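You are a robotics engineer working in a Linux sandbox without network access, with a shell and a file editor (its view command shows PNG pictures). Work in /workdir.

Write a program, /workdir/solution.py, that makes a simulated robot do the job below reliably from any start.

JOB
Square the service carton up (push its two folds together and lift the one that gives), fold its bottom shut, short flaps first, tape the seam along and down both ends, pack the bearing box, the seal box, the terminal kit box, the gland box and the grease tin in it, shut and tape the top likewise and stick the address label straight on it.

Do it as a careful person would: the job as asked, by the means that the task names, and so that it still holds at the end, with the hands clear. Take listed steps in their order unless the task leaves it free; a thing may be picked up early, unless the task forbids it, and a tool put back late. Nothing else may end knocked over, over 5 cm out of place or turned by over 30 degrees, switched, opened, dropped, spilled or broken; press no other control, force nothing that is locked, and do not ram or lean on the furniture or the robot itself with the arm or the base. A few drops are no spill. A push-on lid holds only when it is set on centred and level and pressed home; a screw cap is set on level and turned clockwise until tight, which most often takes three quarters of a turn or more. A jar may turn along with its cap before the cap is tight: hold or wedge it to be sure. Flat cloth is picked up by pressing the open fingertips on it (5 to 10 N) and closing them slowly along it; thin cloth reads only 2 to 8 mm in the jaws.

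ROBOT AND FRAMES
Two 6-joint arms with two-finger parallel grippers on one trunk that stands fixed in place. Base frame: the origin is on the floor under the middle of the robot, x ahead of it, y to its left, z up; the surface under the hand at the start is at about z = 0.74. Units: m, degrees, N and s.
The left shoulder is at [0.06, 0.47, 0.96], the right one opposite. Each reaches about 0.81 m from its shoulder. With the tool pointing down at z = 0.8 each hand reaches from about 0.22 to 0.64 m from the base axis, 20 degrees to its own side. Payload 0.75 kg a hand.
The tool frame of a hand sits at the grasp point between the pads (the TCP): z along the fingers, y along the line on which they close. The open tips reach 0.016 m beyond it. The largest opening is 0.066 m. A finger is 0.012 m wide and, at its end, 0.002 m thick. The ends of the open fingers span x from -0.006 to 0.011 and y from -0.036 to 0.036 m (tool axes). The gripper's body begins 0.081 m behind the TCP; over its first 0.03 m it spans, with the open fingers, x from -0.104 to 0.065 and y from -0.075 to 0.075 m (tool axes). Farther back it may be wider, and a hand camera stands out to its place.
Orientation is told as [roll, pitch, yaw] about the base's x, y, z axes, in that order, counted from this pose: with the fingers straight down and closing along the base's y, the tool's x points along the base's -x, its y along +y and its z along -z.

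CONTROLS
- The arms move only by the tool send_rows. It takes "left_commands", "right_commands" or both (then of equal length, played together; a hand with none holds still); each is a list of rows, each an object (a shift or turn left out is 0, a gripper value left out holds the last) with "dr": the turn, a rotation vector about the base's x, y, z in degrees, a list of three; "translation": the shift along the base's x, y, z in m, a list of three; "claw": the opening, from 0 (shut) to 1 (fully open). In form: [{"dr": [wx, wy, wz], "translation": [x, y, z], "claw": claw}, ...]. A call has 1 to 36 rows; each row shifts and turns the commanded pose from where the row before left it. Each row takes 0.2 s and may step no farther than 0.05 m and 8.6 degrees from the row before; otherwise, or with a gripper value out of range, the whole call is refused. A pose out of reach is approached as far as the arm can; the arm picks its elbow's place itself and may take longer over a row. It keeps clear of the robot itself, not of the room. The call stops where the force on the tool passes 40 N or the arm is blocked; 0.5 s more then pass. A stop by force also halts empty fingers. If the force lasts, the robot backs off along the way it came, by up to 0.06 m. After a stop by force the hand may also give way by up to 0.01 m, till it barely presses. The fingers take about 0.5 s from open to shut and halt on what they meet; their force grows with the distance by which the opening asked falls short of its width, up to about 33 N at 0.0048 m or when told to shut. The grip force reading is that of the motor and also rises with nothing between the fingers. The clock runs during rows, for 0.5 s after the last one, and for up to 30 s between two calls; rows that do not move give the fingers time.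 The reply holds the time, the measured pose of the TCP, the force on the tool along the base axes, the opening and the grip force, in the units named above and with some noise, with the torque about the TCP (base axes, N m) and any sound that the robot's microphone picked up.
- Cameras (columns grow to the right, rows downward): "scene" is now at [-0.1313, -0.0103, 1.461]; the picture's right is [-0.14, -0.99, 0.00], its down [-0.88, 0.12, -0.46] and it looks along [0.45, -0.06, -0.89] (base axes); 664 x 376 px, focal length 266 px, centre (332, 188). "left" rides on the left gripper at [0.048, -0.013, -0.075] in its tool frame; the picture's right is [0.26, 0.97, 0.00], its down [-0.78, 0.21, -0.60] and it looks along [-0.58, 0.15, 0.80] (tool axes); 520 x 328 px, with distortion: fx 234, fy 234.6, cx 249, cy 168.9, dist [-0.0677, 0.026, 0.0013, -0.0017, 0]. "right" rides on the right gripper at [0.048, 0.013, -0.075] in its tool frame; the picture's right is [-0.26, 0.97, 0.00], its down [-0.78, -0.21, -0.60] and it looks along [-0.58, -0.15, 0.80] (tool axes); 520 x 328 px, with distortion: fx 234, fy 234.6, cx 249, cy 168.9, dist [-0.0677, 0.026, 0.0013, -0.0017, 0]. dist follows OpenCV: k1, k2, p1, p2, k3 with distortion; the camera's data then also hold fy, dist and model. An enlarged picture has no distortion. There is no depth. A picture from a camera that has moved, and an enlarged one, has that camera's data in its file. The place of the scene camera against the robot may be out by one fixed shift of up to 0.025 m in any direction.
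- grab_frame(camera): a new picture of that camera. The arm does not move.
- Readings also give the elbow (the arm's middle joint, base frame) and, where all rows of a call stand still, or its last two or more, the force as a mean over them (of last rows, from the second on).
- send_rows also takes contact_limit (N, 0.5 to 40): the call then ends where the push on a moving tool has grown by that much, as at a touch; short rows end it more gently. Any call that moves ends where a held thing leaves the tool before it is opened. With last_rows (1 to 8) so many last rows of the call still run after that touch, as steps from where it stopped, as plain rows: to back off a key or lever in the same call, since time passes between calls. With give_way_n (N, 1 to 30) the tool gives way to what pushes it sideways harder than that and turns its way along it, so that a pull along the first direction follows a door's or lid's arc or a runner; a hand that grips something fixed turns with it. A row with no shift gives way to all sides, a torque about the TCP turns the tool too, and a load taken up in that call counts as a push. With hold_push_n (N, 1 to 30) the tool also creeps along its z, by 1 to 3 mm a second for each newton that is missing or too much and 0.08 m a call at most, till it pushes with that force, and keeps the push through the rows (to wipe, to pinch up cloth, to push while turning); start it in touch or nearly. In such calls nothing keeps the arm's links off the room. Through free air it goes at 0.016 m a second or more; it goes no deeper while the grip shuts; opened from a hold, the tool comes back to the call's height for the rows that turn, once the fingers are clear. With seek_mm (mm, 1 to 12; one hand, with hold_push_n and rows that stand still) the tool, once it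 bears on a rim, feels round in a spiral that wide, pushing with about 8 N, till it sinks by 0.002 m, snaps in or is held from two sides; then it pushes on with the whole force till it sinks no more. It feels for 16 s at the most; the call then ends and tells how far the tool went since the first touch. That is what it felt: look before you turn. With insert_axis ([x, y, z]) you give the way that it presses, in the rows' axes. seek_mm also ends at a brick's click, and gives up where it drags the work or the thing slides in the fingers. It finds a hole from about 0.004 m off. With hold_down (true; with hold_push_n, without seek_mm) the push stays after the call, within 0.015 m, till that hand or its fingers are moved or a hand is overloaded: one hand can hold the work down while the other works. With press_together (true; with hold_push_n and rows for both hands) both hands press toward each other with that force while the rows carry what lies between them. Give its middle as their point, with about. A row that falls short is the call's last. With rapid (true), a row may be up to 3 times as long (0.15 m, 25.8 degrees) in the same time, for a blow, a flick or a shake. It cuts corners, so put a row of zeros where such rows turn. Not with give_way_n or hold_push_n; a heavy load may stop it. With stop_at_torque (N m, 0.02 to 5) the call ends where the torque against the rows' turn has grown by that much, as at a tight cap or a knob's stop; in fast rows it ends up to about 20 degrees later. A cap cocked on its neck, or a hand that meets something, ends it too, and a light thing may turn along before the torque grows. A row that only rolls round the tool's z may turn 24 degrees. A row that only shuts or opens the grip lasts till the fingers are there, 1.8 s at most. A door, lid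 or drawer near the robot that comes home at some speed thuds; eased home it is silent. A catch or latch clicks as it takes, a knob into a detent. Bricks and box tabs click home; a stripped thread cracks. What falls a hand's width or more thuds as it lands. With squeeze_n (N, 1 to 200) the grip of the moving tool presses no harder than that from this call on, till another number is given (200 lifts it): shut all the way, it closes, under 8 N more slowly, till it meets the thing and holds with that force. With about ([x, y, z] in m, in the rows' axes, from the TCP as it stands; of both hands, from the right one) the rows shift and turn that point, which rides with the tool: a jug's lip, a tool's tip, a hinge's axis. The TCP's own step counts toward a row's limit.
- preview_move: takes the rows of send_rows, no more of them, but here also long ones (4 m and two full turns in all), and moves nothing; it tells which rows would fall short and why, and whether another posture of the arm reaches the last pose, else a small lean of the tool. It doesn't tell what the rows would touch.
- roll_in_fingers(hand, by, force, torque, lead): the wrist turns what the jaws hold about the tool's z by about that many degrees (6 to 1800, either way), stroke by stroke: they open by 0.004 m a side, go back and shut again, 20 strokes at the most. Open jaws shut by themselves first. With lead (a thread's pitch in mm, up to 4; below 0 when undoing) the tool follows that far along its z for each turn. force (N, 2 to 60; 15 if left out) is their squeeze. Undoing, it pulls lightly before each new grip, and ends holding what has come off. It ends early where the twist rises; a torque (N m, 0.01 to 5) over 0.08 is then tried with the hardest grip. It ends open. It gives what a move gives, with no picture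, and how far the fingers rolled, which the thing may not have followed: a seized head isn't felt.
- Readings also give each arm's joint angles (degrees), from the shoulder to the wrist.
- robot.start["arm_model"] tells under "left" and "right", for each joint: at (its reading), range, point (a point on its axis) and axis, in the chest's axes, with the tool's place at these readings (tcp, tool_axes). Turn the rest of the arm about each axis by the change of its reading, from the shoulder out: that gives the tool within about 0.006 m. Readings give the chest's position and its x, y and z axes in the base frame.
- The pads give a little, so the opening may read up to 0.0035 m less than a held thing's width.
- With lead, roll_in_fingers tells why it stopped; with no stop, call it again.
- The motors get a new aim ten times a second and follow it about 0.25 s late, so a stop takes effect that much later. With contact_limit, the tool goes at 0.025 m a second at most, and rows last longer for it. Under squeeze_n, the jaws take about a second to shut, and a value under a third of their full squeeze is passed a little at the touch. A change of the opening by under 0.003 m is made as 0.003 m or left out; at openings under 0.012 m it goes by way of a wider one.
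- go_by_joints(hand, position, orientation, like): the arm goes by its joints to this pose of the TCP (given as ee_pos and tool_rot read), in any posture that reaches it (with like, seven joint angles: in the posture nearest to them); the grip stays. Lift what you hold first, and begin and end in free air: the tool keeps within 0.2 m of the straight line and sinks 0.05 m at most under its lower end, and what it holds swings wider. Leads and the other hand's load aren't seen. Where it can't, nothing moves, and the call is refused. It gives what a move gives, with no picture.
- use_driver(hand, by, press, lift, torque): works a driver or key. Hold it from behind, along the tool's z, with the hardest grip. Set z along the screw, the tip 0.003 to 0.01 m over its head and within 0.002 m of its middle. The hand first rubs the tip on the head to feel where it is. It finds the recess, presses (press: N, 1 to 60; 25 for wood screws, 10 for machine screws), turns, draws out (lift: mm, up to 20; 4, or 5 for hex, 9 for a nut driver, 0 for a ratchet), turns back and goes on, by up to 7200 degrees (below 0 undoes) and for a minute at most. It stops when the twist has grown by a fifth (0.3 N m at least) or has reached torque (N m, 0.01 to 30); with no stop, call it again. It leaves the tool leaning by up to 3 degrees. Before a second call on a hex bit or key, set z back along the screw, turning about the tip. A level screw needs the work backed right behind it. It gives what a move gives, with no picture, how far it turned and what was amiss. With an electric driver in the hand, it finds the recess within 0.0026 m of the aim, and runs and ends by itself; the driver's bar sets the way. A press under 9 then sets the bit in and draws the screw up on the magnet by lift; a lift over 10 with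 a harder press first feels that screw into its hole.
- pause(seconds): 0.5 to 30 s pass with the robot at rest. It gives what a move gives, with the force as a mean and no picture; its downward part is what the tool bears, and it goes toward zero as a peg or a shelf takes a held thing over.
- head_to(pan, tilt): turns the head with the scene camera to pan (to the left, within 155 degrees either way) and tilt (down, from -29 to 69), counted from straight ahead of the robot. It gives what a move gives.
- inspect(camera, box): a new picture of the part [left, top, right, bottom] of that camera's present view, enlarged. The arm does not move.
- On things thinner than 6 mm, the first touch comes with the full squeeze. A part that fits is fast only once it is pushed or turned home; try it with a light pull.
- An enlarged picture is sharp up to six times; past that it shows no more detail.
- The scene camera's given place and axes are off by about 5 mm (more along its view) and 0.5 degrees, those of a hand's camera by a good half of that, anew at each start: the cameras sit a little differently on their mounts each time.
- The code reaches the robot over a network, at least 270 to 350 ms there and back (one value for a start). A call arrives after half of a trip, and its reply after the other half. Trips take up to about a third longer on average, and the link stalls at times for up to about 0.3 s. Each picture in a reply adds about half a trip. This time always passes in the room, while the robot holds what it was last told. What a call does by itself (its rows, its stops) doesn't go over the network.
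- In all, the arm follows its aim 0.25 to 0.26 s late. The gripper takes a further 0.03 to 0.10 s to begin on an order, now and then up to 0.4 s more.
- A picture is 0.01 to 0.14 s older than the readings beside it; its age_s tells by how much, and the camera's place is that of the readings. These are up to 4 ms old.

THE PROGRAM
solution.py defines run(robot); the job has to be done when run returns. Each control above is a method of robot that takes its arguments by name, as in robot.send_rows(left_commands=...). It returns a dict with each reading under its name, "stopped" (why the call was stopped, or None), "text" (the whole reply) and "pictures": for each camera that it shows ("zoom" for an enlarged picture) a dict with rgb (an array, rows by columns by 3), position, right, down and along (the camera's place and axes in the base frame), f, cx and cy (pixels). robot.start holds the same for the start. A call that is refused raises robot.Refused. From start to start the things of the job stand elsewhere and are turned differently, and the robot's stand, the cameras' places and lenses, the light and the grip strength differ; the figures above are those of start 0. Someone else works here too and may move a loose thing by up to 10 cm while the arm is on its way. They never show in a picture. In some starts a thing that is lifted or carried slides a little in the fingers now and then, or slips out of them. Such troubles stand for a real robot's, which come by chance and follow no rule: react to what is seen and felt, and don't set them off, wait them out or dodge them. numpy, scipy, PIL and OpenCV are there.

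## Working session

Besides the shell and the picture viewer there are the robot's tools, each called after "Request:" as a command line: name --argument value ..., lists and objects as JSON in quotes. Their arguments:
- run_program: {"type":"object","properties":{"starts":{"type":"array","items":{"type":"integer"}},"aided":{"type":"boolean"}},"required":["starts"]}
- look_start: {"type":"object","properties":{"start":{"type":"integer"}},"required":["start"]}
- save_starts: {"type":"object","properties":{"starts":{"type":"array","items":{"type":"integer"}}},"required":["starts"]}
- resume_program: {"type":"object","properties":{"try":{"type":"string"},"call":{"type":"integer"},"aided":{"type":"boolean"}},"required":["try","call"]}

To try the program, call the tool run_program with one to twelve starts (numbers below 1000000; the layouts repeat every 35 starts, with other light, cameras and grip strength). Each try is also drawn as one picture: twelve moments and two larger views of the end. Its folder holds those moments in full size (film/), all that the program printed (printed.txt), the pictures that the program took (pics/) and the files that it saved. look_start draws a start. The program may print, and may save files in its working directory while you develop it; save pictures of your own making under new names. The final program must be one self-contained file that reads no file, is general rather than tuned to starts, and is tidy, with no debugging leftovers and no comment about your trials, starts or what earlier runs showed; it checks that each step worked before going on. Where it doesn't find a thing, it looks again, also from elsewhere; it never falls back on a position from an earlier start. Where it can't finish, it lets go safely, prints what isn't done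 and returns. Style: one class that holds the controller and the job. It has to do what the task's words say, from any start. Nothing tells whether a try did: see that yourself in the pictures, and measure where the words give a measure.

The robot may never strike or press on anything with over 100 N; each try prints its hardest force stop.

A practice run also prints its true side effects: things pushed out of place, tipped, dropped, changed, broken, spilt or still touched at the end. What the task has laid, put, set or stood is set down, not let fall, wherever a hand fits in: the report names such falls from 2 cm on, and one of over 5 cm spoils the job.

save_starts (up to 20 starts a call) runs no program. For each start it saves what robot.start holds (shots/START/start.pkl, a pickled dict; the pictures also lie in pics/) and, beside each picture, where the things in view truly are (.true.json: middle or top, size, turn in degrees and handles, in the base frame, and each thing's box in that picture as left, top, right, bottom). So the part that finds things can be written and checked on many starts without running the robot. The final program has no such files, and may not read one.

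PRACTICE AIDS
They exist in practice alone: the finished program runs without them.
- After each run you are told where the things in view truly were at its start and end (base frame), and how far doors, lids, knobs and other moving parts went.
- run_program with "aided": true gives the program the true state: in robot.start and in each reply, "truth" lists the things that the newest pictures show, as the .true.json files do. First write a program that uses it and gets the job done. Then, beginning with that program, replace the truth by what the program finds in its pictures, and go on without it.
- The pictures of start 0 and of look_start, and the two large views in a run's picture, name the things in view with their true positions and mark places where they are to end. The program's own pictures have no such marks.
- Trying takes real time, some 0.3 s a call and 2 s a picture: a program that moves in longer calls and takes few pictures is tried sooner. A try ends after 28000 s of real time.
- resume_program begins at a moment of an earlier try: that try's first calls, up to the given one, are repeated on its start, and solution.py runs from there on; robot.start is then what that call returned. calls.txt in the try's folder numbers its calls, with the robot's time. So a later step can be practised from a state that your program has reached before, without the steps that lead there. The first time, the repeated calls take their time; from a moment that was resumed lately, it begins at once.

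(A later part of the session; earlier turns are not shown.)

```bash
cd /workdir && cat src/30_erect.py
```

```text
    # ---- The carton ----

    def on_carton(self, point, rotation, force=ZERO, offset=TIP):
        """A waypoint given in the carton's axes."""
        turn = rz(self.carton[2])
        return at(spot(self.carton) + turn @ point, turn @ rotation, turn @ force, offset)

    def on_flap(self, wall, angle, rotation, radius=.06, gap=.005, push=0., aside=ZERO, offset=TIP):
        """A waypoint off the outer face of an upper flap that is folded in by `angle`."""
        c, s = cos_sin(angle)
        normal = wall * c + Z * s
        point = crease(wall, self.rim) + (Z * c - wall * s) * radius + normal * gap + aside
        return self.on_carton(point, rotation, -normal * push, offset)

    def carton_point(self, hand, offset=TIP):
        """Where a point of the tool is, in the carton's axes."""
        point, rotation = self.pose(hand)
        return (point + rotation @ offset - spot(self.carton)) @ rz(self.carton[2])

    def stretched(self, hand):
        return shifted(self.true_pose(hand, vec(0, -35, 135, 0, 20 * self.bend[hand], 0)))

    def lookout(self, hand):
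        if self.bend[hand] < 0:
            return self.stretched(hand)
        return facing(hand, vec(.27, .33 * SIDE[hand], 1.17), spot(self.site, .08))

    def park(self, *hands):
        self.travel(**{hand: self.lookout(hand) for hand in hands or HANDS}, claw=1)

    def flip_wrist(self, hand):
        self.travel(**{hand: self.stretched(hand)})
        self.bend[hand] *= -1
        self.restart_arm(hand, self.stretched(hand))

    def find_carton(self, shape, guess, doubt, hands=HANDS):
        """Updates the carton's place from the lookouts, and gives the values that set its shape."""
        self.park(*hands)
        for reach in (20, 35):
            views = [self.zoom(spot(self.carton, .1), .22), *map(self.look, hands)]
            values = fit_outline(lambda values: (placed(shape(values[3:]), values), views), np.r_[self.carton, guess],
                                 np.r_[.02, .02, 6, doubt], WARM, reach)
            shares = sorted(confirmed(view, placed(shape(values[3:]), values), WARM) for view in views)
            self.drawn('carton', views, placed(shape(values[3:]), values), values, shares)  #dev
            if shares[1] > .35:
                self.carton = values[:3]
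                return values[3:]
            self.carton = self.search(self.look('scene'), shape(guess), tan, self.carton, (.2, .2),
                                      self.carton[2] + np.arange(-40, 41, 4))[0]
        raise Trouble('the carton is not seen as it should be')

    def find_standing(self, short, long, doubt=12, hands=HANDS):
        return self.find_carton(lambda flaps: standing_carton(self.rim, flaps), np.repeat((short, long), 2), [doubt] * 4, hands)

    def find_flat(self):
        self.overview = self.snap('scene')
        place, match = self.search(self.corrected(self.overview), flat_carton(), tan, vec(.45, 0), (.35, .6),
                                   range(-135, -44, 3), .004)
        self.log('flat', place, match)  #dev
        if match < .4:
            raise Trouble('the flat carton is not in sight')
        return place

    def calibrate(self):
        """Learns the arms' and the cameras' errors from pictures of the flat carton."""
        for hand in HANDS:
            self.restart_arm(hand, at(vec(.25, .45 * SIDE[hand], 1.08), aim(-30 * SIDE[hand], 15)))
        self.call('head_to', pan=0, tilt=55)
        place = self.find_flat()
        middle = placed([vec([[.085, 0, .01]])], place)[0][0]
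        views = [self.snap('scene', self.zoom_box(middle, .2))]
        for hand in HANDS:
            for pose in self.calibration_poses(hand, middle):
                self.travel(**{hand: pose}, claw=1, rest=3)
                views.append(self.snap(hand))
            self.park(hand)
        self.carton, shares = self.fit_errors(place, views)
        self.site = vec(max(SITE[0], self.carton[0] - .05), *SITE[1:])
        self.log('calibrated', self.carton, np.round(shares, 2), self.error)  #dev
        if shares[0] < .4 or np.median(shares) < .5:
            raise Trouble('the pictures of the flat carton do not agree')

    def square_up(self):
        """Pushes the two folds together, lifts the right one and takes it well past square, as the card springs back."""
        u = rz(self.carton[2]) @ X
        pusher, finger = aim(180, 20, 90), vec(0, -.02, .016)
        end = np.clip(self.carton[1] + .045, .04, .17)      # how far the carton is slid to the right in the end
        room = max(end, .11)                                # and meanwhile, for the left hand to lean away from it

        def swing(angle):
            c, s = cos_sin(angle)
            return vec(c - 1, 0, s - .035) * .17

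        def backing(point, lean=8, force=ZERO):
            return self.on_carton(point, spin(X * max(0, 16 - lean / 2)) @ aim(0, lean), force)

        def opened(angle, force, slid=0., lean=8, height=0., press=0., gap=0.):
            push, up_wall = -unit(X * .41 + swing(angle)) * force, vec(1 / np.tan(np.radians(angle)), 0, 1) * height
            return (backing(stop + X * (slid - gap) + up_wall, lean, -push * X * (gap == 0) - Z * 8 * (height == 0)),
                    self.on_carton(fold + X * slid + swing(angle), pusher, push - Z * press, finger))

        def corner(angle, force=0., press=0.):
            return self.on_carton(fold + swing(angle) + vec(end + .004, 0, -.002), spin(X * 20) @ aim(180, 6, 90),
                                  -X * force - Z * press, vec(0, -OPENING / 2, .016))

        def span():
            return np.linalg.norm(self.carton_point(RIGHT, finger) - self.carton_point(LEFT))

        self.travel(backing(vec(-.132, 0, .12)), self.on_carton(vec(.304, 0, .12), pusher, offset=finger),
                    claw={LEFT: 0, RIGHT: .6})
        self.shift(-Z * .09, -Z * .09, speed=.1)
        self.settle(*HANDS)
        self.shift(-Z * .02, -Z * .02, speed=.05)
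        self.feel(*HANDS)
        beside, stop = self.goal[RIGHT], self.carton_point(LEFT)
        self.log('bench', stop, self.carton_point(RIGHT, finger))  #dev
        for hover in (.009, .0105, .0075, .009, .012, .006):
            self.move(backing(stop, force=-Z * 5), shifted(beside, Z * hover))
            self.settle(RIGHT)
            for _ in range(14):
                self.shift(right=-u * .004, speed=.03)
                self.settle(RIGHT, rounds=1, along=(Y, Z))
                if self.lag(RIGHT) @ u < -.006:
                    break
            stop, fold = self.carton_point(LEFT), self.carton_point(RIGHT, finger)
            self.move(*opened(2, 16), rows=4, sliding=0)
            flat = span()
            self.note('pushed', stop, fold, flat)  #dev
            for angle, force in ((6, 18), (13, 15), (20, 11), (30, 7)):
                self.move(*opened(angle, force), rows=4, speed=.05)
                self.note('angle', angle, span() - flat, self.carton_point(RIGHT, finger) - fold - swing(angle), picture=angle > 25)  #dev
            if -.017 < span() - flat < -.006:
                break
            self.move(*opened(2, 6), speed=.05)
            self.move(right=shifted(beside, Z * .03))
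        else:
            raise Trouble('the carton does not open')
        for stage in ((42, 5), (48, 4, 0, 10, .003), (54, 4, .035, 22, .004), (64, 3, .07, 36, .007), (77, 3, .1, 47, .009),
                      (86, 3, room, 52, .01), (88, 2.5, room, 52, .01, 12), (88, 2.5, room, 52, .015, 12, .012),
                      (88, 2.5, room, 38, .07, 12, .012), (88, 2.5, room, 38, .07, 12), (88, 2.5, room, 38, .07),
                      (88, 2.5, end, 38, .07), (102, 2.5, end, 38, .07), (102, 1, end, 38, .07, 7)):
            self.move(*opened(*stage), rows=4, speed=.05)
            self.note('open', stage[0])  #dev
        self.move(right=corner(103, 1, 8), claw=1, rows=3)
        self.shift(left=Z * .06 - u * .14)
        self.move(right=[corner(110, 1, 5), corner(120, 0, 4), corner(130, 0, 4), corner(137, 0, 5)], rows=3, speed=.05)
        self.call('pause', seconds=5)
        self.note('over')  #dev
        self.move(right=[corner(angle) for angle in (127, 117, 107, 97)], speed=.06)
        self.shift(right=u * .02 + Z * .03)
        self.shift(right=u * .06 + Z * .05)
        self.carton = self.carton + np.r_[u[:2] * end, 0]
        self.slant, = self.find_carton(lambda slant: lying_carton(*slant), [8], [10])
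        if abs(self.slant) > 30:
            raise Trouble('the carton has not stayed open')

    def stand_up(self):
        """Takes the open carton by its short bottom flaps and stands it, bottom up, on its top flaps."""
        start, upright = self.carton, vec(self.site[0] - .025, self.site[1] + .015, -90)

        def holding(hand, tip, lift=0., back=0., slant=0.):
            c, s = cos_sin(tip)
            along, across = spin(Y * slant) @ Z, spin(Y * slant) @ X * -SIDE[hand]
            flap = spin(along * SIDE[hand] * -40 * np.clip((tip - 30) / 50, 0, 1)) @ -Y
            fingers = -flap * np.sin(np.radians(62)) - along * np.cos(np.radians(62))
            body = spin(-X * tip)
            rotation = body @ np.c_[np.cross(np.cross(fingers, -along), fingers), np.cross(fingers, -along), fingers]
            point = vec(-.122 * SIDE[hand], -.047, 0) + flap * .059 + along * .04 - fingers * back
            middle = vec(np.radians(slant) * .087, 0, .089 * c + .137 * s + lift)
            place = start + (upright - start) * (min(1, tip / 35), min(1, tip / 35), tip / 90)
            return at(spot(place) + rz(place[2]) @ (middle + body @ point), rz(place[2]) @ unit(rotation.T).T)

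        def both(*stages, **options):
            self.move(*([holding(hand, *stage) for stage in stages] for hand in HANDS), **options)

        self.travel(*(holding(hand, 0, .03, .07, self.slant) for hand in HANDS), claw=.8)
        both((0, 0, .06, self.slant))
        self.settle(*HANDS)
        both((0, 0, 0, self.slant), speed=.06)
        self.settle(*HANDS)
        self.grip(0, *HANDS)
        self.note('gripped', self.opening(LEFT), self.opening(RIGHT))  #dev
        self.load = dict.fromkeys(HANDS, (.6, ZERO))
        both((0, .04), speed=.08)
        both((15, .04), (30, .04), (45, .04), (60, .03), (75, .025), (90, .02), turning=30)
        self.load = dict.fromkeys(HANDS, (0, ZERO))
        self.note('stood', self.opening(LEFT), self.opening(RIGHT))  #dev
        both((90, 0), speed=.04)
        self.feel(*HANDS, lag=.003)
        self.grip(.5, *HANDS)
        self.shift(vec(0, .03, .035), vec(0, -.03, .035))
        self.shift(vec(0, .05, .02), vec(0, -.05, .02))
        self.carton = upright
        self.find_standing(-15, 0)

    def fold_short_flaps(self, deepest):
        """Folds both at once, and holds them far past square until their creases have set."""
        def flaps(angle, push=0.):
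            lean = np.interp(angle, (0, 60, 90, 145), (8, 20, 28, 18))
            radius = np.interp(angle, (-45, -20, 0, 30, 60), (.095, .072, .06, .056, .054))     # keeps the carton down
            return [self.on_flap(-X * SIDE[hand], angle, aim(90 - 90 * SIDE[hand], lean), radius, push=push) for hand in HANDS]

        self.travel(*(shifted(waypoint, Z * .06) for waypoint in flaps(-45)), claw=1)
        self.move(*flaps(-45))
        self.settle(*HANDS)
        for angle in (-30, -15, 0, 15, 30, 45, 60, 75, 90, 105, 120, (120 + deepest) / 2, deepest):
            self.move(*flaps(angle, np.interp(angle, (-30, 0, 90, 145), (0, 2.5, 3, 4.5))), speed=.05, rows=2)
            self.note('short', angle, picture=angle in (60, 90, 120))  #dev
            if angle > 50:
                self.settle(*HANDS, along=[Y])      # the grippers only just pass between the long flaps
        self.call('pause', seconds=20)
        self.note('short')  #dev
        for angle in (120, 90, 70, 50):
            self.move(*flaps(angle, 2 * (angle > 90)), speed=.08)
        self.shift(vec(0, .04, .07), vec(0, -.04, .07))

    def fold_short_bottom_flaps(self):
        self.fold_short_flaps(146)
        self.find_standing(90, 0, 5)

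    def turn_lengthwise(self):
        """Takes the carton by its front flap and turns it till the seam points away from the robot."""
        def holding(share, lift=0.):
            place = self.carton + (self.site - self.carton) * share
            return at(spot(place, self.rim + .056 + lift) - rz(place[2]) @ Y * HALF_CARTON[1], aim(place[2], -15 * (1 - share)))

        self.travel(right=holding(0, .05), claw=.7)
        self.settle(RIGHT)
        self.move(right=holding(0), speed=.06)
        self.grip(0, RIGHT)
        self.move(right=[holding(share, .005) for share in np.linspace(0, 1, 7)] + [holding(1)], turning=25)
        self.grip(.6, RIGHT)
        self.move(right=holding(1, .06))
        self.carton = self.site
        self.find_standing(90, 0, 5)

    def fold_long_bottom_flaps(self):
        """Folds one after the other, each while the other hand backs the carton up."""
        rotations = {LEFT: aim(-90, 55), RIGHT: aim(90, 45)}

        def flap(hand, angle, radius=.066, gap=.004, push=0.):
            return self.on_flap(Y * SIDE[hand], angle, rotations[hand], radius, gap, push)

        def fold(hand, other, height):
            for angle, push in ((0, 0), (15, 6), (30, 6), (50, 5), (70, 4), (86, 4)):
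                self.move(**{hand: flap(hand, angle, push=push), other: flap(other, 0, height, .003, push * cos_sin(angle)[0])},
                          speed=.04, rows=3)
            self.note('long', self.lag(hand))  #dev

        self.travel(flap(LEFT, 0, .1, .06), flap(RIGHT, 0, .11, .06))
        self.move(flap(LEFT, -20), flap(RIGHT, 0, .025, .025))
        self.settle(*HANDS)
        fold(LEFT, RIGHT, .025)
        self.move([flap(LEFT, 70), flap(LEFT, 40), flap(LEFT, 0, .04, .02), flap(LEFT, 0, -.012, .02)],
                  [flap(RIGHT, 0, .025, .015), flap(RIGHT, 0, gap=.012)])
        fold(RIGHT, LEFT, -.012)
        self.move([flap(LEFT, 0, -.012, .03), flap(LEFT, 0, .1, .04)],
                  [flap(RIGHT, 70), flap(RIGHT, 40), flap(RIGHT, 0, .1, .04)], speed=.1)
        self.find_standing(90, 48)

    def hold_flaps(self):
        """Brings both long flaps down and leaves the left hand's fingers on them, one on each."""
        def left(angle, gap=.008, push=0.):
            return self.on_flap(Y, angle, aim(0, 40), .06, gap, push, vec(-.03, -OPENING / 2, 0))

        def right(angle, radius=.06, gap=.008, push=0.):
            return self.on_flap(-Y, angle, aim(90, 45), radius, gap, push, X * .07)

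        self.travel(shifted(left(45, .04), Z * .03), right(0, .1, .03), claw={LEFT: 1, RIGHT: .4})
        self.move(left(45, .04), right(45, gap=.02))
        self.settle(*HANDS)
        self.move(right=[right(angle, push=(angle - 30) / 10) for angle in (45, 60, 75, 90)], speed=.05)
        self.move([left(angle, push=(angle - 30) / 6) for angle in (45, 60, 75, 90)], speed=.05)
        self.move(right=[right(90, gap=.03), right(0, .1, .06)])
        self.settle(LEFT, along=[Y])
        self.note('held', self.carton_point(LEFT))  #dev
        self.find_standing(90, 90, 3, [RIGHT])
```

```bash
cd /workdir && cat src/40_tape.py src/90_run.py && cat dev/wrap.py dev/go.py dev/build.sh dev/last.sh dev/ed.py
```

```text
    # ---- The tape gun ----

    def with_gun(self, point, rotation, force=ZERO, part=ROLLER):
        """The right hand's waypoint that has a part of the gun at `point`."""
        origin, axes = self.gun_in_hand
        return at(point, rotation @ axes.T, force, origin + axes @ part)

    def gun_raising(self, lift=0.):
        """The gun's way from lying to upright. Its heel stays on the bench at first, or it would droop in the fingers."""
        heel, yaw = placed([GUN_HEEL], self.gun_place)[0], self.gun_place[2]
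        upright = self.with_gun(vec(.43, -.38, BENCH + .08), gun_rotation(self.site[2], 75))
        return [self.with_gun(heel - X * pull + Z * lift * roll / 60, gun_rotation(yaw - turn, pitch, roll), part=GUN_HEEL)
                for pull, turn, pitch, roll in ((0, 0, 0, 10), (0, 0, 6, 20), (.01, 3, 11, 35), (.03, 8, 15, 48), (.05, 15, 20, 60))
                ] + [upright]

    def take_gun(self):
        """Takes it with the wrist bent back and the hand turned round, as only so no joint meets its end along the seam."""
        def over(place, height=.07):
            return at(placed([GUN_GRIP], place)[0], gun_rotation(place[2], 0, 10) @ aim(180), offset=Z * height)

        self.flip_wrist(RIGHT)
        self.gun_place = self.reach_over(RIGHT, GUN, over)
        self.move(right=over(self.gun_place, .04), claw=.6)
        self.settle(RIGHT)
        self.move(right=over(self.gun_place, .001), speed=.05)
        self.settle(RIGHT)
        self.grip(0, RIGHT)
        self.note('gun gripped', self.opening(RIGHT), at=spot(self.gun_place))  #dev
        self.gun_in_hand = -aim(180) @ GUN_GRIP, aim(180)
        self.load[RIGHT] = 2, ZERO
        *on_bench, upright = self.gun_raising()
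        self.move(right=on_bench, turning=25)
        self.load[RIGHT] = 3.9, vec(.078, -.018, 0)
        self.move(right=upright, turning=25, rest=3)
        self.measure_gun()

    def measure_gun(self):
        """Sees how the gun sits in the fingers."""
        view = self.look(RIGHT)
        point, rotation = self.pose(RIGHT)

        def model(values):
            axes = aim(180) @ spin(values[3:])
            self.gun_in_hand = aim(180) @ values[:3] - axes @ GUN_GRIP, axes
            return [point + (self.gun_in_hand[0] + part @ axes.T) @ rotation.T for part in GUN.outline], [view]

        values = fit_outline(model, np.zeros(6), vec(.004, .001, .003, 2, 8, 2), WARM, 45)
        shape, _ = model(values)
        self.drawn('tape gun', [view], shape, values, confirmed(view, shape, WARM))  #dev

    def roller_push(self, way):
        """How hard the roller presses this way, from the torque on the wrist's last joint, which has little friction."""
        rotation = self.pose(RIGHT)[1]
        (origin, axes), (weight, centre) = self.gun_in_hand, self.load[RIGHT]
        torque = self.reading['right_moment'] + np.cross(rotation @ centre, Z * weight)
        return torque @ rotation[:, 2] / (np.cross(way, rotation @ (origin + axes @ ROLLER)) @ rotation[:, 2])

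    def put_gun_back(self):
        upright, *on_bench = self.gun_raising(.012)[::-1]
        self.move(right=[shifted(upright, Z * .1), upright], turning=25)
        self.move(right=on_bench[0], turning=25)
        self.load[RIGHT] = 2, ZERO
        self.move(right=on_bench[1:], turning=25)
        self.load[RIGHT] = 0, ZERO
        self.shift(right=-Z * .005, speed=.03)
        self.grip(.6, RIGHT)
        self.shift(right=-self.goal[RIGHT][1] @ Z * .08)
        self.flip_wrist(RIGHT)

    def tape_seam(self):
        """Rolls the tape up the far end, along the seam and down the near end, and cuts it there."""
        turn, end = rz(self.carton[2]), .124 + ROLLER_RADIUS

        def roller(u, height, pitch, force=ZERO, by=ZERO):
            point = spot(self.carton, self.rim + .002) + turn @ (vec(u, 0, height) + by)
            return self.with_gun(point, gun_rotation(self.carton[2], pitch), turn @ force)

        def roll(way, stations, force, depth=0., keep=True):
            """The gun yields in the fingers, so the depth that keeps the roller on a wall is felt on the way."""
            for station in stations:
                self.move(right=roller(*station, way * force, way * depth), speed=.03, turning=15, rows=3, rest=2)
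                self.settle(RIGHT, rounds=1, along=(Y, Z) if way[0] else [Y])
                self.roller('roll', depth, self.roller_push(turn @ way))  #dev
                if keep:
                    depth = np.clip(depth + (force - self.roller_push(turn @ way)) * .0025, -.01, .02)
            return depth

        def round_edge(*stations):
            self.trim[RIGHT] = np.zeros(6)
            self.move(right=[roller(*station) for station in stations], speed=.03, turning=15)
            self.settle(RIGHT)
            self.roller('edge')  #dev

        def beside_seam(height, press=0.):
            return self.on_carton(vec(0, .06, self.rim + .002 + height), aim(-90, 45), -Z * press)

        self.move(right=[roller(.17, .03, 100, by=-Y * .16), roller(.17, 0, 105), roller(end + .012, -.05, 120)])
        round_edge((end + .006, -.052, 120))
        depth = roll(-X, [(end, height, 120) for height in (-.052, -.052, -.052, -.04, -.025, -.012)], 4.2)
        for height in np.arange(-.002, .03, .008):
            roll(-X, [(end, height, 118)], 4.2, depth, keep=False)
            if height > 0 and self.roller_push(turn @ -X) < 2.5:
                break
        round_edge((.112, max(height, .02), 110), (.108, .018, 105))
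        roll(-Z, [(u, ROLLER_RADIUS, 100) for u in (.108, .085, .062, .04)], 6, keep=False)
        self.shift(left=Z * .025)
        self.move([shifted(self.goal[LEFT], turn @ vec(-.04, .09, .03)), beside_seam(.04), beside_seam(.012)])
        self.move(beside_seam(0, 12), rows=4)
        self.note('side')  #dev
        roll(-Z, [(u, ROLLER_RADIUS, pitch) for u, pitch in
                  ((.01, 86), (-.02, 70), (-.05, 55), (-.08, 42), (-.1, 34), (-.116, 28))], 6, keep=False)
        round_edge((.008 - end, .016, 24), (-.008 - end, .01, 20), (-.008 - end, -.005, 16))
        depth = roll(X, [(-end, *station) for station in [(-.005, 16)] * 3 + [(-.018, 19), (-.031, 23), (-.044, 27)]], 4.2)
        roll(X, [(-end, -.044, pitch) for pitch in (36, 45, 53, 61)], 4, depth / 2, keep=False)
        self.move(right=roller(-end - .03, -.04, 55), speed=.03)
        self.roller('away')  #dev
        self.move(right=[roller(-end - .03, .04, 55), roller(-end, .04, 65, by=-Y * .16)])
        self.shift(left=Z * .05)
        self.park(LEFT)
        self.note('taped')  #dev

    # ---- The job ----

    def steps(self):
        return [('find the carton', self.calibrate),
                ('square the carton up', self.square_up),
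                ('stand it bottom up', self.stand_up),
                ('fold the short bottom flaps', self.fold_short_bottom_flaps),
                ('turn it lengthwise', self.turn_lengthwise),
                ('fold the long bottom flaps', self.fold_long_bottom_flaps),
                ('hold the bottom shut', self.hold_flaps),
                ('take the tape gun', self.take_gun),
                ('tape the bottom', self.tape_seam),
                ('put the tape gun back', self.put_gun_back)]


import sys; sys.path.insert(0,'/workdir/dev')
import harness, pickle, os, time, traceback
np.set_printoptions(precision=3,suppress=True,linewidth=250)
def fmt(a):
    if isinstance(a,dict): return ' '.join(f'{k}:{fmt(v)}' for k,v in a.items())
    if isinstance(a,(np.ndarray,list,tuple)): return '['+' '.join(fmt(x) for x in np.ravel(a))+']'
    if isinstance(a,(float,np.floating)): return f'{a*1e3:.0f}m' if 0<abs(a)<1.3 and a!=1 else f'{a:.1f}'.replace('.0','')
    return str(a)
class Dev(Packer):
    out=None; truth={}; pictures=True; folder='.'
    def log(s,*a):
        if Dev.out and s.robot.n>=s.robot._quiet: print(f'[{s.robot.n}]',*map(fmt,a),file=Dev.out,flush=True)
    def call(s,control,**kw):
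        r=Packer.call(s,control,**kw)
        for t in r.get('truth') or []: Dev.truth[t['name'].replace('service carton','c').strip()]=t
        if r.get('heard'): s.log('heard',r['heard'])
        if r['stopped'] or 'out of reach' in r['text']: s.log('STOP',r['stopped'],[l for l in r['text'].split('\n') if 'reach' in l or 'clear' in l][:2])
        return r
    def state(s):
        o=[]; T=Dev.truth
        if 'c' in T:
            c=T['c']; up=c['tilt']>45 and 'c inside' in T
            o.append(fmt(vec(*(T['c inside']['top'] if up else c['centre']),(T['c inside'] if up else c)['yaw'],c['tilt'])))
        return ' '.join(o+sorted(''.join(w[0] for w in n.split()[1:3])+f"={t['now']:.0f}" for n,t in T.items() if n.startswith('c ') and 'now' in t and n not in('c back wall','c left wall') and abs(t['now'])>1))
    def note(s,*a,picture=True,at=None,radius=.22):
        if picture and Dev.pictures: s.zoom(spot(s.carton,.1) if at is None else at,radius)
        s.log(*a,'| lag',*[' '.join('%.0f'%x for x in s.lag(h)*1e3)+';' for h in HANDS],*(['|',s.state()] if picture else []))
    def thing(s,name):
        t=Dev.truth.get(name) or Dev.truth.get('red '+name); return t and vec(*t['centre'],t['yaw'],t['tilt'])
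    def drawn(s,name,views,shape,*a):
        s.log(name,*a,'|',s.state() if name=='carton' else s.thing(name))
        if not Dev.out or s.robot.n<s.robot._quiet: return
        ims=[]
        for v in views:
            im=np.nan_to_num(v['rgb'])[:,:,::-1].astype('u1').copy(); px=project(v,np.concatenate(shape))
            for rim in silhouette(px,shape,im.shape[:2])[1]: cv2.polylines(im,[(px[rim]*16).astype('i4')],True,(255,0,255),1,cv2.LINE_AA,4)
            ims.append(cv2.resize(im,(int(im.shape[1]*328/im.shape[0]),328)))
        cv2.imwrite(f"{Dev.folder}/fit_{s.robot.n:04d}_{name.split()[0]}.png",np.hstack(ims))
def drive(robot,replay=None,first=0,upto=0,last=99,quiet=None):
    "first: step to begin with, from the checkpoint of the try 'replay'; calls up to 'upto' are replayed"
    R=harness.Rec(robot,replay,upto); R._quiet=upto if quiet is None else quiet; s=Dev(R)
    if replay:
        d=harness.rundir(replay); ck=pickle.load(open(d+'/check.pkl','rb')); n,state,Dev.truth=pickle.loads(ck[first]); s.__dict__.update(state); R.n=n
        ck={k:v for k,v in ck.items() if k<=first}
        for e in R._log[1:n+1]: R._w(e)
    else: ck={}
    drive.R=R; drive.s=s; steps=s.steps()
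    for i,(name,step) in list(enumerate(steps))+[(len(steps),('end',None))]:
        if i<first: continue
        ck[i]=pickle.dumps((R.n,{k:v for k,v in s.__dict__.items() if k!='robot'},Dev.truth))
        if robot: pickle.dump(ck,open('check.pkl','wb'))
        if i>last or not step: break
        s.log('STEP',i,name,'t',s.reading['t'])
        try: step()
        except Trouble as e:
            s.log('TROUBLE',e,traceback.format_exc().split('\n')[3:12:2] if 0 else [f.lineno for f in traceback.extract_tb(e.__traceback__)]); print('TROUBLE',name,e)
            if robot: s.snap('scene')
            return
    s.log('END t',s.reading['t'])
def rollernote(s,*a,picture=True):
    "roller in carton axes: by the program, by the truth"
    turn=rz(s.carton[2]); p,R=s.pose(RIGHT); o,A=s.gun_in_hand; G=R@A; mine=(p+R@(o+A@ROLLER)-spot(s.carton,s.rim))@turn
    keep=s.reading['right_moment']
    if picture: s.snap(RIGHT); s.zoom(p+R@(o+A@vec(-.08,.02,.029)),.14)
    s.reading['right_moment']=keep
    t=Dev.truth.get('red tape gun'); g=turn.T@G; out=['mine',mine,'p%.0f'%np.degrees(np.arctan2(-g[2,0],g[0,0]))]
    if picture and t:
        C=vec(t['centre']); d=vec(t['handles'][0])-C; c=Dev.truth.get('c inside') or {'top':s.carton,'yaw':s.carton[2]}; e=d@turn; pitch=np.degrees(np.arctan2(e[2],-e[0]))+10.3
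        gy=np.cross(G[:,2],-unit(d)); gy=unit(gy*.984-unit(d)*.178); r=(C-1.51*d-.0767*gy-vec(*c['top'][:2],BENCH+s.rim))@rz(s.carton[2]+wrap(c['yaw']-s.carton[2],180))
        out+=['true',r,'p%.0f'%pitch,vec(*c['top'][:2],c['yaw'])]
    s.log(*a,*out,'lag',s.lag(RIGHT)@turn,'F%.0f'%np.linalg.norm(s.reading['right_ft_force']),'op%.1f'%(s.opening(RIGHT)*1e3))
Dev.roller=rollernote
"""go.py [try first_step [max_call]] [-l last_step] [-x extra.py]: writes solution.py; with a try, finds the call to resume from."""
import sys,os,subprocess
sys.path.insert(0,'/workdir/dev'); import harness
a=sys.argv[1:]; opt=lambda k,d:(a.pop(a.index(k)+1),a.remove(k))[0] if k in a else d
last=int(opt('-l',99)); extra=opt('-x',None); show=opt('-s',None)
subprocess.run('/workdir/dev/build.sh'); src=open('/workdir/dev/job.py').read()+open('/workdir/dev/wrap.py').read()+(open(extra).read() if extra else '')
rep=None; first=upto=0
if a:
    rep=os.path.basename(harness.rundir(a[0])); first=int(a[1]); g={'__name__':'x'}; exec(compile(src,'solution','exec'),g)
    if show: g['Dev'].out=sys.stdout; g['Dev'].folder='/workdir/dev/fits'; os.makedirs('/workdir/dev/fits',exist_ok=True)
    try: g['drive'](None,rep,first,int(a[2]) if len(a)>2 else 10**9,last,quiet=int(show or 0)); upto=g['drive'].R.n
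    except harness.Mismatch as m: upto=m.args[0]; print(m.args)
    except AttributeError as e:
        if 'NoneType' not in str(e): raise
        upto=int(a[2])
    print('resume',rep,upto)
else: compile(src,'solution','exec')
if not show: open('/workdir/solution.py','w').write(src+f"\n\ndef run(robot):\n    Dev.out=open('dbg.txt','w'); drive(robot,{rep!r},{first},{upto},{last})\n")
#!/bin/bash
cat /workdir/src/*.py > /workdir/dev/job.py
#!/bin/bash
# last.sh [npics] [cols] [scale] [lines] [try]: the newest try's log, and a montage of its last pictures
d=$(ls -d /workdir/runs/${5}*/ | sort -V | tail -1); echo $d
tail -n ${4:-40} $d/dbg.txt | cut -c1-260
[ "${1:-6}" != 0 ] && python3 /workdir/dev/mont.py /workdir/dev/v.png ${2:-3} ${3:-0.8} $(ls $d/pics/*.png | sort -V | tail -${1:-6})
true
"sub(a,b): replaces a unique text in src/*.py; between(a,b,new): from a up to b. Failures are reported, the rest goes on."
import glob
def _file(a,files):
    hit=[f for f in files or sorted(glob.glob('/workdir/src/*.py')) if a in open(f).read()]
    if len(hit)!=1 or open(hit[0]).read().count(a)!=1: print('FAILED',len(hit),repr(a[:90])); return None
    return hit[0]
def sub(a,b,f=None):
    f=_file(a,f and [f])
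    if f: s=open(f).read(); open(f,'w').write(s.replace(a,b))
def between(a,b,new,f=None):
    f=_file(a,f and [f])
    if f: s=open(f).read(); i=s.index(a); j=s.index(b,i) if b else len(s); open(f,'w').write(s[:i]+new+s[j:])
```

```bash
cd /workdir && cat dev/dry.py dev/post.py dev/t_axis.py dev/t_gun2.py dev/x2.py; ls dev runs | head -200
```

```text
"""Kinematic dry run: every step on a robot that follows exactly, over all known layouts; reports reach and joint margins."""
import sys,glob,json,subprocess; sys.path.insert(0,'/workdir/dev'); subprocess.run('/workdir/dev/build.sh')
from job import *
np.set_printoptions(precision=3,suppress=True,linewidth=250)
import pickle
def layouts():
    out={}
    for s in range(25):
        T={}
        for f in glob.glob(f'/workdir/shots/{s}/pics/*.true.json'):
            j=json.load(open(f))
            for t in (j if isinstance(j,list) else j.get('things',j.get('truth'))): T[t['name']]=t
        out[s]=T
    return out
class Dry(Packer):
    def __init__(s,T):
        class R: start={h+k:v for h in HANDS for k,v in(('_ee_pos',[.3,.3*SIDE[h],1.05]),('_tool_rot',[0,0,0]))}
        Packer.__init__(s,R); s.T=T; s.seen={}; s.step=''; s.pushed=dict.fromkeys(HANDS,ZERO); s.jaws=dict.fromkeys(HANDS,.066)
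    def log(s,*a,**k): pass
    note=drawn=roller=log
    def measure_gun(s): pass
    def roller_push(s,w): return 2
    def reach_over(s,hand,thing,wp):
        p=s.where(thing); s.travel(**{hand:wp(p)}); return p
    def where(s,thing):
        if thing is GUN:
            r=np.random.default_rng(s.n); yaw=r.uniform(-18,28); g=vec(r.uniform(.38,.53),r.uniform(-.52,-.36)); return vec(*(g-(rz(yaw)@GUN_GRIP)[:2]),yaw)
        t=s.T[thing.name]; return vec(*t['centre'][:2],t['yaw'])
    def call(s,*a,**k): return {}
    def pose(s,h): return s.goal[h][:2]
    def opening(s,h): return .004
    def lead(s,h,w,way):
        q=s.joints(h,w); m=np.minimum(q-JOINT_LOW,JOINT_HIGH-q); m[4]=min(m[4],abs(q[4])); r=s.seen.setdefault((s.step,h),[0,999,0,0]); r[0]=max(r[0],stretch(h,w))
        if np.isnan(q).any(): raise Trouble(f'{h} out of reach {w[0]} {stretch(h,w):.3f}')
        if m.min()<r[1]: r[1:3]=m.min(),(m.argmin()+1)*np.sign(q[m.argmin()]-60)
        r[3]=max(r[3],(w[0]+HULL@w[1].T)[:,0].max()); return w[:2]
    def send(s,ticks,claws,options):
        for h,st in ticks[-1].items(): s.goal[h],s.last_way[h],s.command[h]=st
    def settle(s,*a,**k): pass
    def feel(s,*a,**k): pass
    def find_carton(s,shape,guess,doubt,hands=HANDS): s.park(*hands); return vec(guess)
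    def find_flat(s): t=s.T['service carton']; return vec(*t['centre'][:2],t['yaw'])
    def snap(s,*a): return None
    def zoom_box(s,*a): return None
    def fit_errors(s,p,v): return p,[1]
    def lag(s,h): return rz(s.carton[2])@X*-.007 if s.step.startswith('square') else ZERO
if __name__=='__main__':
    import importlib,os
    if os.path.exists('/workdir/dev/dry_more.py'): exec(open('/workdir/dev/dry_more.py').read())
    worst={}; only=[int(x) for x in sys.argv[2:]]; first=int(sys.argv[1]) if len(sys.argv)>1 else 0
    for n,T in layouts().items():
        if 'service carton' not in T or (only and n not in only): continue
        s=Dry(T); s.n=n
        for i,(name,step) in enumerate(s.steps()):
            s.step=name
            try: step()
            except Trouble as e:
                import traceback; print(n,name,e,[f.lineno for f in traceback.extract_tb(e.__traceback__)][1:3]); break
        names=[x[0] for x in s.steps()]
        for k,r in s.seen.items():
            if names.index(k[0])<first: continue
            w=worst.setdefault(k,[(0,),(999,),(0,)]); w[0]=max(w[0],(round(r[0],3),n)); w[1]=min(w[1],(round(r[1]),int(r[2]),n)); w[2]=max(w[2],(round(r[3],2),n))
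    for k,w in worst.items(): print(f'{k[0]:32}{k[1]:6}','stretch %.3f (%d)'%w[0],'margin %d q%d (%d)'%w[1],'x %.2f (%d)'%w[2])
"helpers for looking at a try afterwards"
import sys; sys.path.insert(0,'/workdir/dev')
exec(open('/workdir/dev/job.py').read()+open('/workdir/dev/wrap.py').read())
def state(run,step=None):
    R=harness.Rec(None,run,10**9); R._quiet=10**9; s=Dev(R); ck=pickle.load(open(harness.rundir(run)+'/check.pkl','rb'))
    n,st,Dev.truth=pickle.loads(ck[max(ck) if step is None else step]); s.__dict__.update(st); R.n=n; return s,R._log
def upto(s,L,n):
    for _,_,r in L[:n+1]:
        if isinstance(r,dict):
            s.reading.update(r)
            for t in r.get('truth') or []: Dev.truth[t['name'].replace('service carton','c').strip()]=t
def views(s,L,a,b=10**9):
    "corrected views of the picture calls a..b, by call number"
    out={}
    class F:
        Refused=harness.OffRefused; n=0; _quiet=1
        def __getattr__(f,k): return lambda **kw: harness.unpack(cur[2])
    s.robot=F()
    for n,cur in enumerate(L):
        if n>b: break
        if isinstance(cur[2],dict): s.reading.update(cur[2])
        if n>=a and cur[0] in('grab_frame','inspect'):
            out[n]=s.corrected(s.snap(cur[1]['camera'],cur[1].get('box'))); out[n]['hands']={h:s.pose(h) for h in HANDS}; out[n]['truth']={t['name']:t for t in cur[2].get('truth') or []}
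    return out
def overlay(V,shapes,out='/workdir/dev/v.png',cols=3,scale=1):
    ims=[]
    for v,shape in zip(V,shapes if isinstance(shapes[0],list) else [shapes]*len(V)):
        im=cv2.resize(np.nan_to_num(v['rgb'])[:,:,::-1].astype('u1'),None,fx=scale,fy=scale,interpolation=cv2.INTER_CUBIC); px=(project(v,np.concatenate(shape))+.5)*scale-.5
        for rim in silhouette(px,shape,im.shape[:2])[1]: cv2.polylines(im,[(px[rim]*16).astype('i4')],True,(255,0,255),1,cv2.LINE_AA,4)
        c=np.zeros((int(376*scale),int(664*scale),3),'u1'); c[:im.shape[0],:im.shape[1]]=im[:c.shape[0],:c.shape[1]]; ims.append(c)
    ims+=[ims[0]*0]*(-len(ims)%cols); cv2.imwrite(out,np.vstack([np.hstack(ims[i:i+cols]) for i in range(0,len(ims),cols)]))
import sys; sys.path.insert(0,'/workdir/dev')
from post import *
from scipy.optimize import least_squares
def true_gun(t,G0):
    C=vec(t['centre']); d=vec(t['handles'][0])-C
    def f(r):
        G=spin(r)@G0
        return np.r_[(G@vec(-.094,-.017,0)-d)/.0005,wrap(bearing(G[:,0])-t['yaw'])/(.3+.3/max(.02,np.hypot(*G[:2,0]))*.1),(np.degrees(np.arccos(G[2,2]))-t['tilt'])/.3,r/vec(8,8,8)]
    G=spin(least_squares(f,np.zeros(3)).x)@G0; return C+G@vec(.142,-.051,0),G
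if __name__=='__main__':
  for run in sys.argv[1:]:
    run,a,b=run.split(':'); s,L=state(run,8); heard=''
    for n in range(int(a),int(b)):
        k,kw,r=L[n]; s.reading.update(r); heard+=r.get('heard') or ''
        if k=='send_rows': M=(s.pose(RIGHT)[1].T@r['right_moment'])[2]
        T={t['name']:t for t in r.get('truth') or []}
        if k!='inspect' or 'red tape gun' not in T: continue
        p,R=s.pose(RIGHT); P,G=true_gun(T['red tape gun'],R@aim(180)); turn=rz(-25.5); g=turn.T@G
        print(run,n,((P-vec(.395,-.047,.927))@turn*1e3).round(),'pitch %.0f'%np.degrees(np.arctan2(-g[2,0],g[0,0])),'axis az %.1f el %.1f'%(np.degrees(g[0,2]),np.degrees(g[2,2])),'inhand',rotvec(aim(180).T@R.T@G).round(1),'M %.2f'%M,heard); heard=''
import sys; sys.path.insert(0,'/workdir/dev')
from post import *
WEB=np.r_[drum(0,0,.012,(.005,.053)),block([-.125],[.01],(.005,.053))]
OUT=GUN.outline+[WEB]
def fit(s,V,doubt=vec(.004,.002,.004,3,8,3),reach=45,outline=OUT):
    point,rotation=V[0]['hands'][RIGHT]
    def model(values):
        axes=aim(180)@spin(values[3:]); o=aim(180)@values[:3]-axes@GRIP; model.G=(point+rotation@o,rotation@axes)
        return [point+(o+part@axes.T)@rotation.T for part in outline],V
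    v=fit_outline(model,np.zeros(6),doubt,WARM,reach); sh,_=model(v); return v,sh,model.G
VV=[];SS=[]
for run in('072','073','074','075'):
    GRIP=vec(-.185,.032,.028) if run<'074' else GUN_GRIP
    s,L=state(run,8); n=s.robot.n; V=views(s,L,n-1,n); V=[V[n-1],V[n]]; t=V[0]['truth']['red tape gun']
    for name,W in(('both',V),('scene',V[:1]),('hand',V[1:])):
        v,sh,(o,G)=fit(s,W)
        print(run,name,(v*vec([1e3]*3+[1]*3)).round(1),'dC',((vec(t['centre'])-o)@G*1e3-(-142,51,29)).round(1),'dH',((vec(t['handles'][0])-o)@G*1e3-(-236,34,29)).round(1),[round(confirmed(x,sh,WARM),2) for x in V])
        if name=='both' and run in('073','075'): VV+=V; SS+=[sh,sh]
overlay(VV,SS,cols=2,scale=1.3)

def tape_test(self):
    self.shift(left=Z*.06); self.park(LEFT)
    P=vec(.36,0,1.04)
    self.move(right=[self.with_gun(vec(.43,-.3,1.04),gun_rotation(-25,75)),self.with_gun(P,gun_rotation(-25,75))],rest=3)
    t=rz(-25)
    for d in (vec(0,.14,.0),vec(0,.13,.05),vec(-.05,.11,.06)):
        for roll in (0,90,-90,180):
            w=facing(LEFT,P+t@(d+Y*.029),P+t@Y*.029,roll)
            if self.reachable(LEFT,w,3): self.travel(left=w,rest=3); self.snap(LEFT); self.snap(LEFT,[150,40,390,192]); break
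    self.park(LEFT); self.measure_gun()
    for yaw,pitch in((-25,75),(0,75),(0,40),(-60,75),(-80,75)):
        try: self.move(right=self.with_gun(P,gun_rotation(yaw,pitch)),rest=3)
        except Trouble: continue
        self.zoom(P,.05)
Dev.tape_seam=tape_test
dev:
__pycache__
boxfit.py
build.sh
c1.py
cam.py
cdata.py
dry.py
dry1.py
e1.py
e10.py
e10b.py
e11.py
e12.py
e13.py
e14.py
e15.py
e16.py
e17.py
e18.py
e19.py
e2.py
e20.py
e21.py
e22.py
e23.py
e24.py
e25.py
e26.py
e27.py
e28.py
e29.py
e3.py
e4.py
e5.py
e6.py
e7.py
e8.py
e9.py
ed.py
efit.pkl
efit.py
fit2.py
fitk.py
go.py
harness.py
job.py
last.sh
lib.py
m0.png
m1.png
mfit.py
mk.py
mont.py
post.py
rig.py
sfit.pkl
sfit.py
sfit2.py
t1.py
t_axis.py
t_cal.py
t_cal2.py
t_force.py
t_gun.py
t_gun2.py
v.png
wrap.py
x1.py
x2.py
xh.py

runs:
002_start1
003_start0
005_start0
006_start0
007_start0
008_start0
009_start0
010_start21
011_start21
012_start21
013_start21
014_start21
015_start21
016_start21
016_start5
016_start8
017_start21
018_start21
019_start21
020_start21
021_start21
022_start21
023_start21
024_start21
025_start21
026_start21
027_start21
028_start21
029_start21
030_start21
031_start21
032_start21
033_start21
034_start21
035_start21
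036_start21
037_start21
038_start21
039_start21
040_start21
041_start21
042_start21
043_start21
044_start21
045_start21
046_start21
047_start21
048_start21
049_start21
050_start21
051_start21
052_start21
053_start21
054_start21
055_start21
056_start21
057_start12
057_start21
057_start3
058_start21
059_start21
060_start21
061_start21
062_start21
063_start21
064_start21
065_start21
066_start21
067_start21
068_start21
069_start21
070_start21
071_start21
072_start21
073_start21
074_start21
075_start21
076_start21
077_start21
078_start21
```

```bash
cd /workdir && cut -c1-230 runs/078_start21/dbg.txt | tail -50; python3 dev/t_axis.py 078:240:500 2>&1 | tail -45
```

```text
[253] roll 2m 4.5 mine [136m 1m -49m] p121 true [139m 9m -50m] p119 [395m -47m -26] lag [-4m 0m 0m] F9 op22.1
[256] roll 1m 4.2 mine [136m 1m -49m] p121 true [139m 9m -50m] p119 [395m -47m -26] lag [-3m -0m -0m] F4 op22.1
[260] roll 1m 4.1 mine [135m 0m -39m] p120 true [139m 9m -39m] p118 [395m -47m -26] lag [-1m -0m 1m] F16 op22.1
[261] heard rip
[264] roll 2m 4.8 mine [135m 1m -25m] p120 true [140m 9m -27m] p117 [395m -47m -26] lag [-0m -1m 1m] F23 op22.1
[265] heard rip
[268] roll -0m 4.9 mine [134m -0m -8m] p120 true [141m 7m -10m] p117 [395m -47m -26] lag [1m 0m -1m] F23 op22.1
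[269] heard rip
[272] roll -2m 1.9 mine [128m 2m 10m] p120 true [132m 10m 7m] p118 [395m -47m -26] lag [4m -2m -6m] F21 op22.1
[276] roll -2m 619m mine [112m -0m 25m] p122 true [115m 8m 25m] p120 [395m -47m -26] lag [17m -3m -9m] F19 op22.1
[281] edge mine [106m 1m 20m] p106 true [109m 8m 19m] p104 [395m -47m -26] lag [0m -1m 1m] F6 op21.9
[285] roll 0 5.2 mine [107m -0m 11m] p101 true [105m 4m 14m] p101 [395m -47m -26] lag [-1m 1m 4m] F6 op21.8
[286] heard rip
[288] roll 0 3.6 mine [88m -2m 10m] p100 true [84m -1m 14m] p101 [395m -47m -26] lag [-3m 1m 4m] F12 op21.8
[289] heard rip
[291] roll 0 4.1 mine [65m -2m 10m] p100 true [62m -0m 14m] p101 [395m -47m -26] lag [-3m 0m 4m] F12 op21.8
[292] heard rip
[294] roll 0 3.5 mine [43m -0m 10m] p100 true [40m 0m 14m] p101 [395m -47m -26] lag [-4m -0m 4m] F11 op21.8
[295] heard rip
[298] side | lag 1 2 -6; -2 1 4; | [395m -46m 921m -26 90] bb=90 bt=2 fb=90 lb=92 rb=92 rw=88
[299] heard rip
[301] roll 0 3.8 mine [14m -1m 11m] p86 true [10m -2m 14m] p86 [395m -46m -26] lag [-3m -1m 4m] F11 op21.8
[302] heard rip, rip
[304] roll 0 11.1 mine [-17m -3m 11m] p70 true [-21m -4m 12m] p71 [395m -46m -26] lag [-2m 1m 3m] F8 op21.8
[305] heard rip
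[308] roll 0 7.2 mine [-46m -2m 10m] p54 true [-47m -7m 14m] p53 [396m -46m -26] lag [-2m -0m 5m] F9 op21.8
[309] heard rip
[311] roll 0 7.5 mine [-76m -3m 8m] p41 true [-76m -8m 14m] p39 [396m -46m -26] lag [-2m -0m 8m] F7 op21.9
[312] heard rip
[314] roll 0 7 mine [-96m -3m 7m] p34 true [-95m -9m 14m] p31 [396m -46m -26] lag [-3m -0m 8m] F8 op21.9
[315] heard rip
[318] roll 0 6 mine [-114m -3m 6m] p28 true [-111m -10m 14m] p25 [396m -46m -26] lag [-3m 0m 8m] F8 op22.1
[323] edge mine [-144m 1m -2m] p15 true [-146m -7m -1m] p15 [396m -46m -26] lag [1m -0m 1m] F1 op21.8
[324] heard rip
[325] heard rip
[327] roll 0 -757m mine [-125m -2m 6m] p14 true [-127m -8m 6m] p14 [396m -46m -26] lag [-8m -1m -2m] F15 op21.8
[331] roll 12m -84m mine [-124m 1m 7m] p14 true [-127m -6m 5m] p14 [396m -46m -26] lag [4m 1m -3m] F8 op21.8
[335] roll 20m -448m mine [-124m 3m 8m] p13 true [-129m -7m 7m] p14 [396m -46m -26] lag [11m 3m -3m] F7 op21.8
[339] roll 20m -8.1 mine [-125m 8m 4m] p13 true [-127m -6m 8m] p12 [396m -46m -26] lag [18m 1m -2m] F9 op21.8
[343] roll 20m -9.6 mine [-126m 12m -1m] p15 true [-127m -5m 6m] p13 [396m -47m -26] lag [23m -0m -4m] F11 op21.9
[347] roll 20m -11.9 mine [-129m 13m -10m] p16 true [-128m -5m 6m] p12 [396m -47m -26] lag [32m 2m -1m] F14 op22.6
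[351] roll 10m -7.5 mine [-133m 14m -13m] p26 true [-128m -4m 5m] p20 [396m -48m -26] lag [29m 0m -3m] F14 op22.7
[353] heard snap
[355] roll 10m 2.1 mine [-113m 2m -61m] p43 true [-136m -26m -64m] p47 [398m -49m -25] lag [-7m -8m 23m] F3 op22.7
[359] roll 10m 2.3 mine [-116m -2m -52m] p50 true [-137m -32m -52m] p54 [398m -49m -25] lag [-2m -1m 15m] F18 op22.7
[363] roll 10m 2.3 mine [-118m -1m -46m] p59 true [-141m -31m -44m] p63 [398m -49m -25] lag [-1m -1m 7m] F16 op22.7
[366] away mine [-161m -2m -46m] p55 true [-184m -29m -46m] p59 [398m -49m -25] lag [-4m -0m 9m] F10 op22.7
[370] taped | lag -1 3 -3; -6 -0 6; | [398m -46m 921m -25 90] bb=90 fb=90 ft=1 lb=92 rb=92 rw=88
[370] STEP 9 put the tape gun back t 639.6
[378] END t 667
078 245 [141.   9. -45.] pitch 120 axis az -0.7 el -3.8 inhand [0.4 1.3 0.2] M -0.15 
078 249 [138.   9. -48.] pitch 119 axis az -0.4 el -4.0 inhand [0.3 1.2 1.7] M -0.58 rip
078 253 [139.   7. -51.] pitch 119 axis az 0.7 el -3.9 inhand [-0.9  0.6  2.2] M -0.75 
078 256 [139.   7. -51.] pitch 119 axis az 0.7 el -3.9 inhand [-0.9  0.6  2.1] M -0.71 
078 260 [139.   7. -40.] pitch 118 axis az 0.9 el -3.9 inhand [-1.   0.7  2.2] M -0.70 
078 264 [140.   5. -28.] pitch 117 axis az 2.2 el -4.0 inhand [-1.9  0.2  2.7] M -0.81 rip
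078 268 [140.   6. -12.] pitch 117 axis az 0.3 el -3.0 inhand [0.2 0.2 3.2] M -0.82 rip
078 272 [132.   6.   7.] pitch 118 axis az 3.1 el -4.0 inhand [-1.9 -0.2  2.6] M -0.37 rip
078 276 [114.   4.  24.] pitch 120 axis az 3.4 el -4.0 inhand [-1.6  0.1  2. ] M -0.19 
078 281 [109.   5.  19.] pitch 104 axis az 2.1 el -3.0 inhand [-1.1  0.1  1.6] M -0.05 
078 285 [105.   2.  13.] pitch 101 axis az 0.2 el -1.3 inhand [ 0.5 -0.9 -0.1] M 0.36 
078 288 [84. -1. 13.] pitch 101 axis az 0.7 el -0.8 inhand [ 0.3 -1.1 -0.1] M 0.25 rip
078 291 [62. -2. 13.] pitch 101 axis az 1.7 el -0.8 inhand [-0.8 -1.3 -0. ] M 0.28 rip
078 294 [40. -0. 13.] pitch 101 axis az 0.7 el -0.8 inhand [ 0.2 -1.3 -0.1] M 0.24 rip
078 298 [38. -1. 13.] pitch 101 axis az 1.7 el -0.8 inhand [-0.8 -1.5 -0.3] M 0.34 rip
078 301 [10. -1. 13.] pitch 86 axis az -0.2 el -0.1 inhand [ 1.4 -1.6  0. ] M 0.16 rip
078 304 [-22.  -5.  12.] pitch 70 axis az 2.3 el 1.0 inhand [-0.9 -2.  -0.4] M -0.22 rip, rip
078 308 [-46.  -5.  14.] pitch 53 axis az 0.3 el 0.9 inhand [ 0.9 -2.7  1.3] M -0.37 rip
078 311 [-74.  -7.  14.] pitch 39 axis az 0.1 el 2.0 inhand [ 0.3 -3.2  2.3] M -0.63 rip
078 314 [-93.  -7.  14.] pitch 31 axis az -0.5 el 2.0 inhand [ 0.4 -3.4  2.6] M -0.69 rip
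078 318 [-111.  -10.   14.] pitch 25 axis az -0.9 el 3.0 inhand [-0.3 -4.2  2.9] M -0.61 rip
078 323 [-145.   -4.   -1.] pitch 15 axis az -0.7 el -0.0 inhand [ 0.9 -3.5  0.7] M 0.43 
078 327 [-127.   -6.    6.] pitch 14 axis az -1.4 el 0.0 inhand [ 0.7 -3.3  0.2] M 0.25 riprip
078 331 [-127.   -5.    5.] pitch 14 axis az -0.5 el -0.0 inhand [ 0.5 -3.9 -0.6] M 0.31 
078 335 [-127.   -5.    7.] pitch 14 axis az -0.5 el -1.0 inhand [ 1.4 -4.7 -0.2] M 0.28 
078 339 [-126.   -4.    7.] pitch 12 axis az -0.8 el -1.0 inhand [ 1.  -6.   1.1] M -0.29 
078 343 [-126.   -6.    6.] pitch 13 axis az -1.4 el 0.0 inhand [-0.2 -7.5  2.3] M -0.45 
078 347 [-126.   -8.    6.] pitch 11 axis az -1.0 el 1.0 inhand [-0.9 -8.5  5.2] M -0.69 
078 351 [-126.   -8.    5.] pitch 20 axis az -0.7 el 2.0 inhand [-1.3 -8.5  6. ] M -0.54 
078 355 [-131.  -31.  -64.] pitch 47 axis az -6.6 el 9.0 inhand [  0.5 -12.2  -4.5] M 0.58 snap
078 359 [-133.  -36.  -52.] pitch 54 axis az -5.6 el 9.1 inhand [  1.  -12.4  -4.2] M 0.63 
078 363 [-137.  -36.  -43.] pitch 63 axis az -3.1 el 10.0 inhand [ -0.2 -12.4  -4.7] M 0.62 
078 366 [-180.  -35.  -46.] pitch 59 axis az -4.5 el 9.0 inhand [  0.4 -11.9  -4.6] M 0.17 
078 370 [-146. -191.   39.] pitch 68 axis az -3.1 el 9.0 inhand [  0.6 -11.3  -3.7] M 0.28 
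Traceback (most recent call last):
  File "/workdir/dev/t_axis.py", line 14, in <module>
    k,kw,r=L[n]; s.reading.update(r); heard+=r.get('heard') or ''
           ~^^^
IndexError: list index out of range
```

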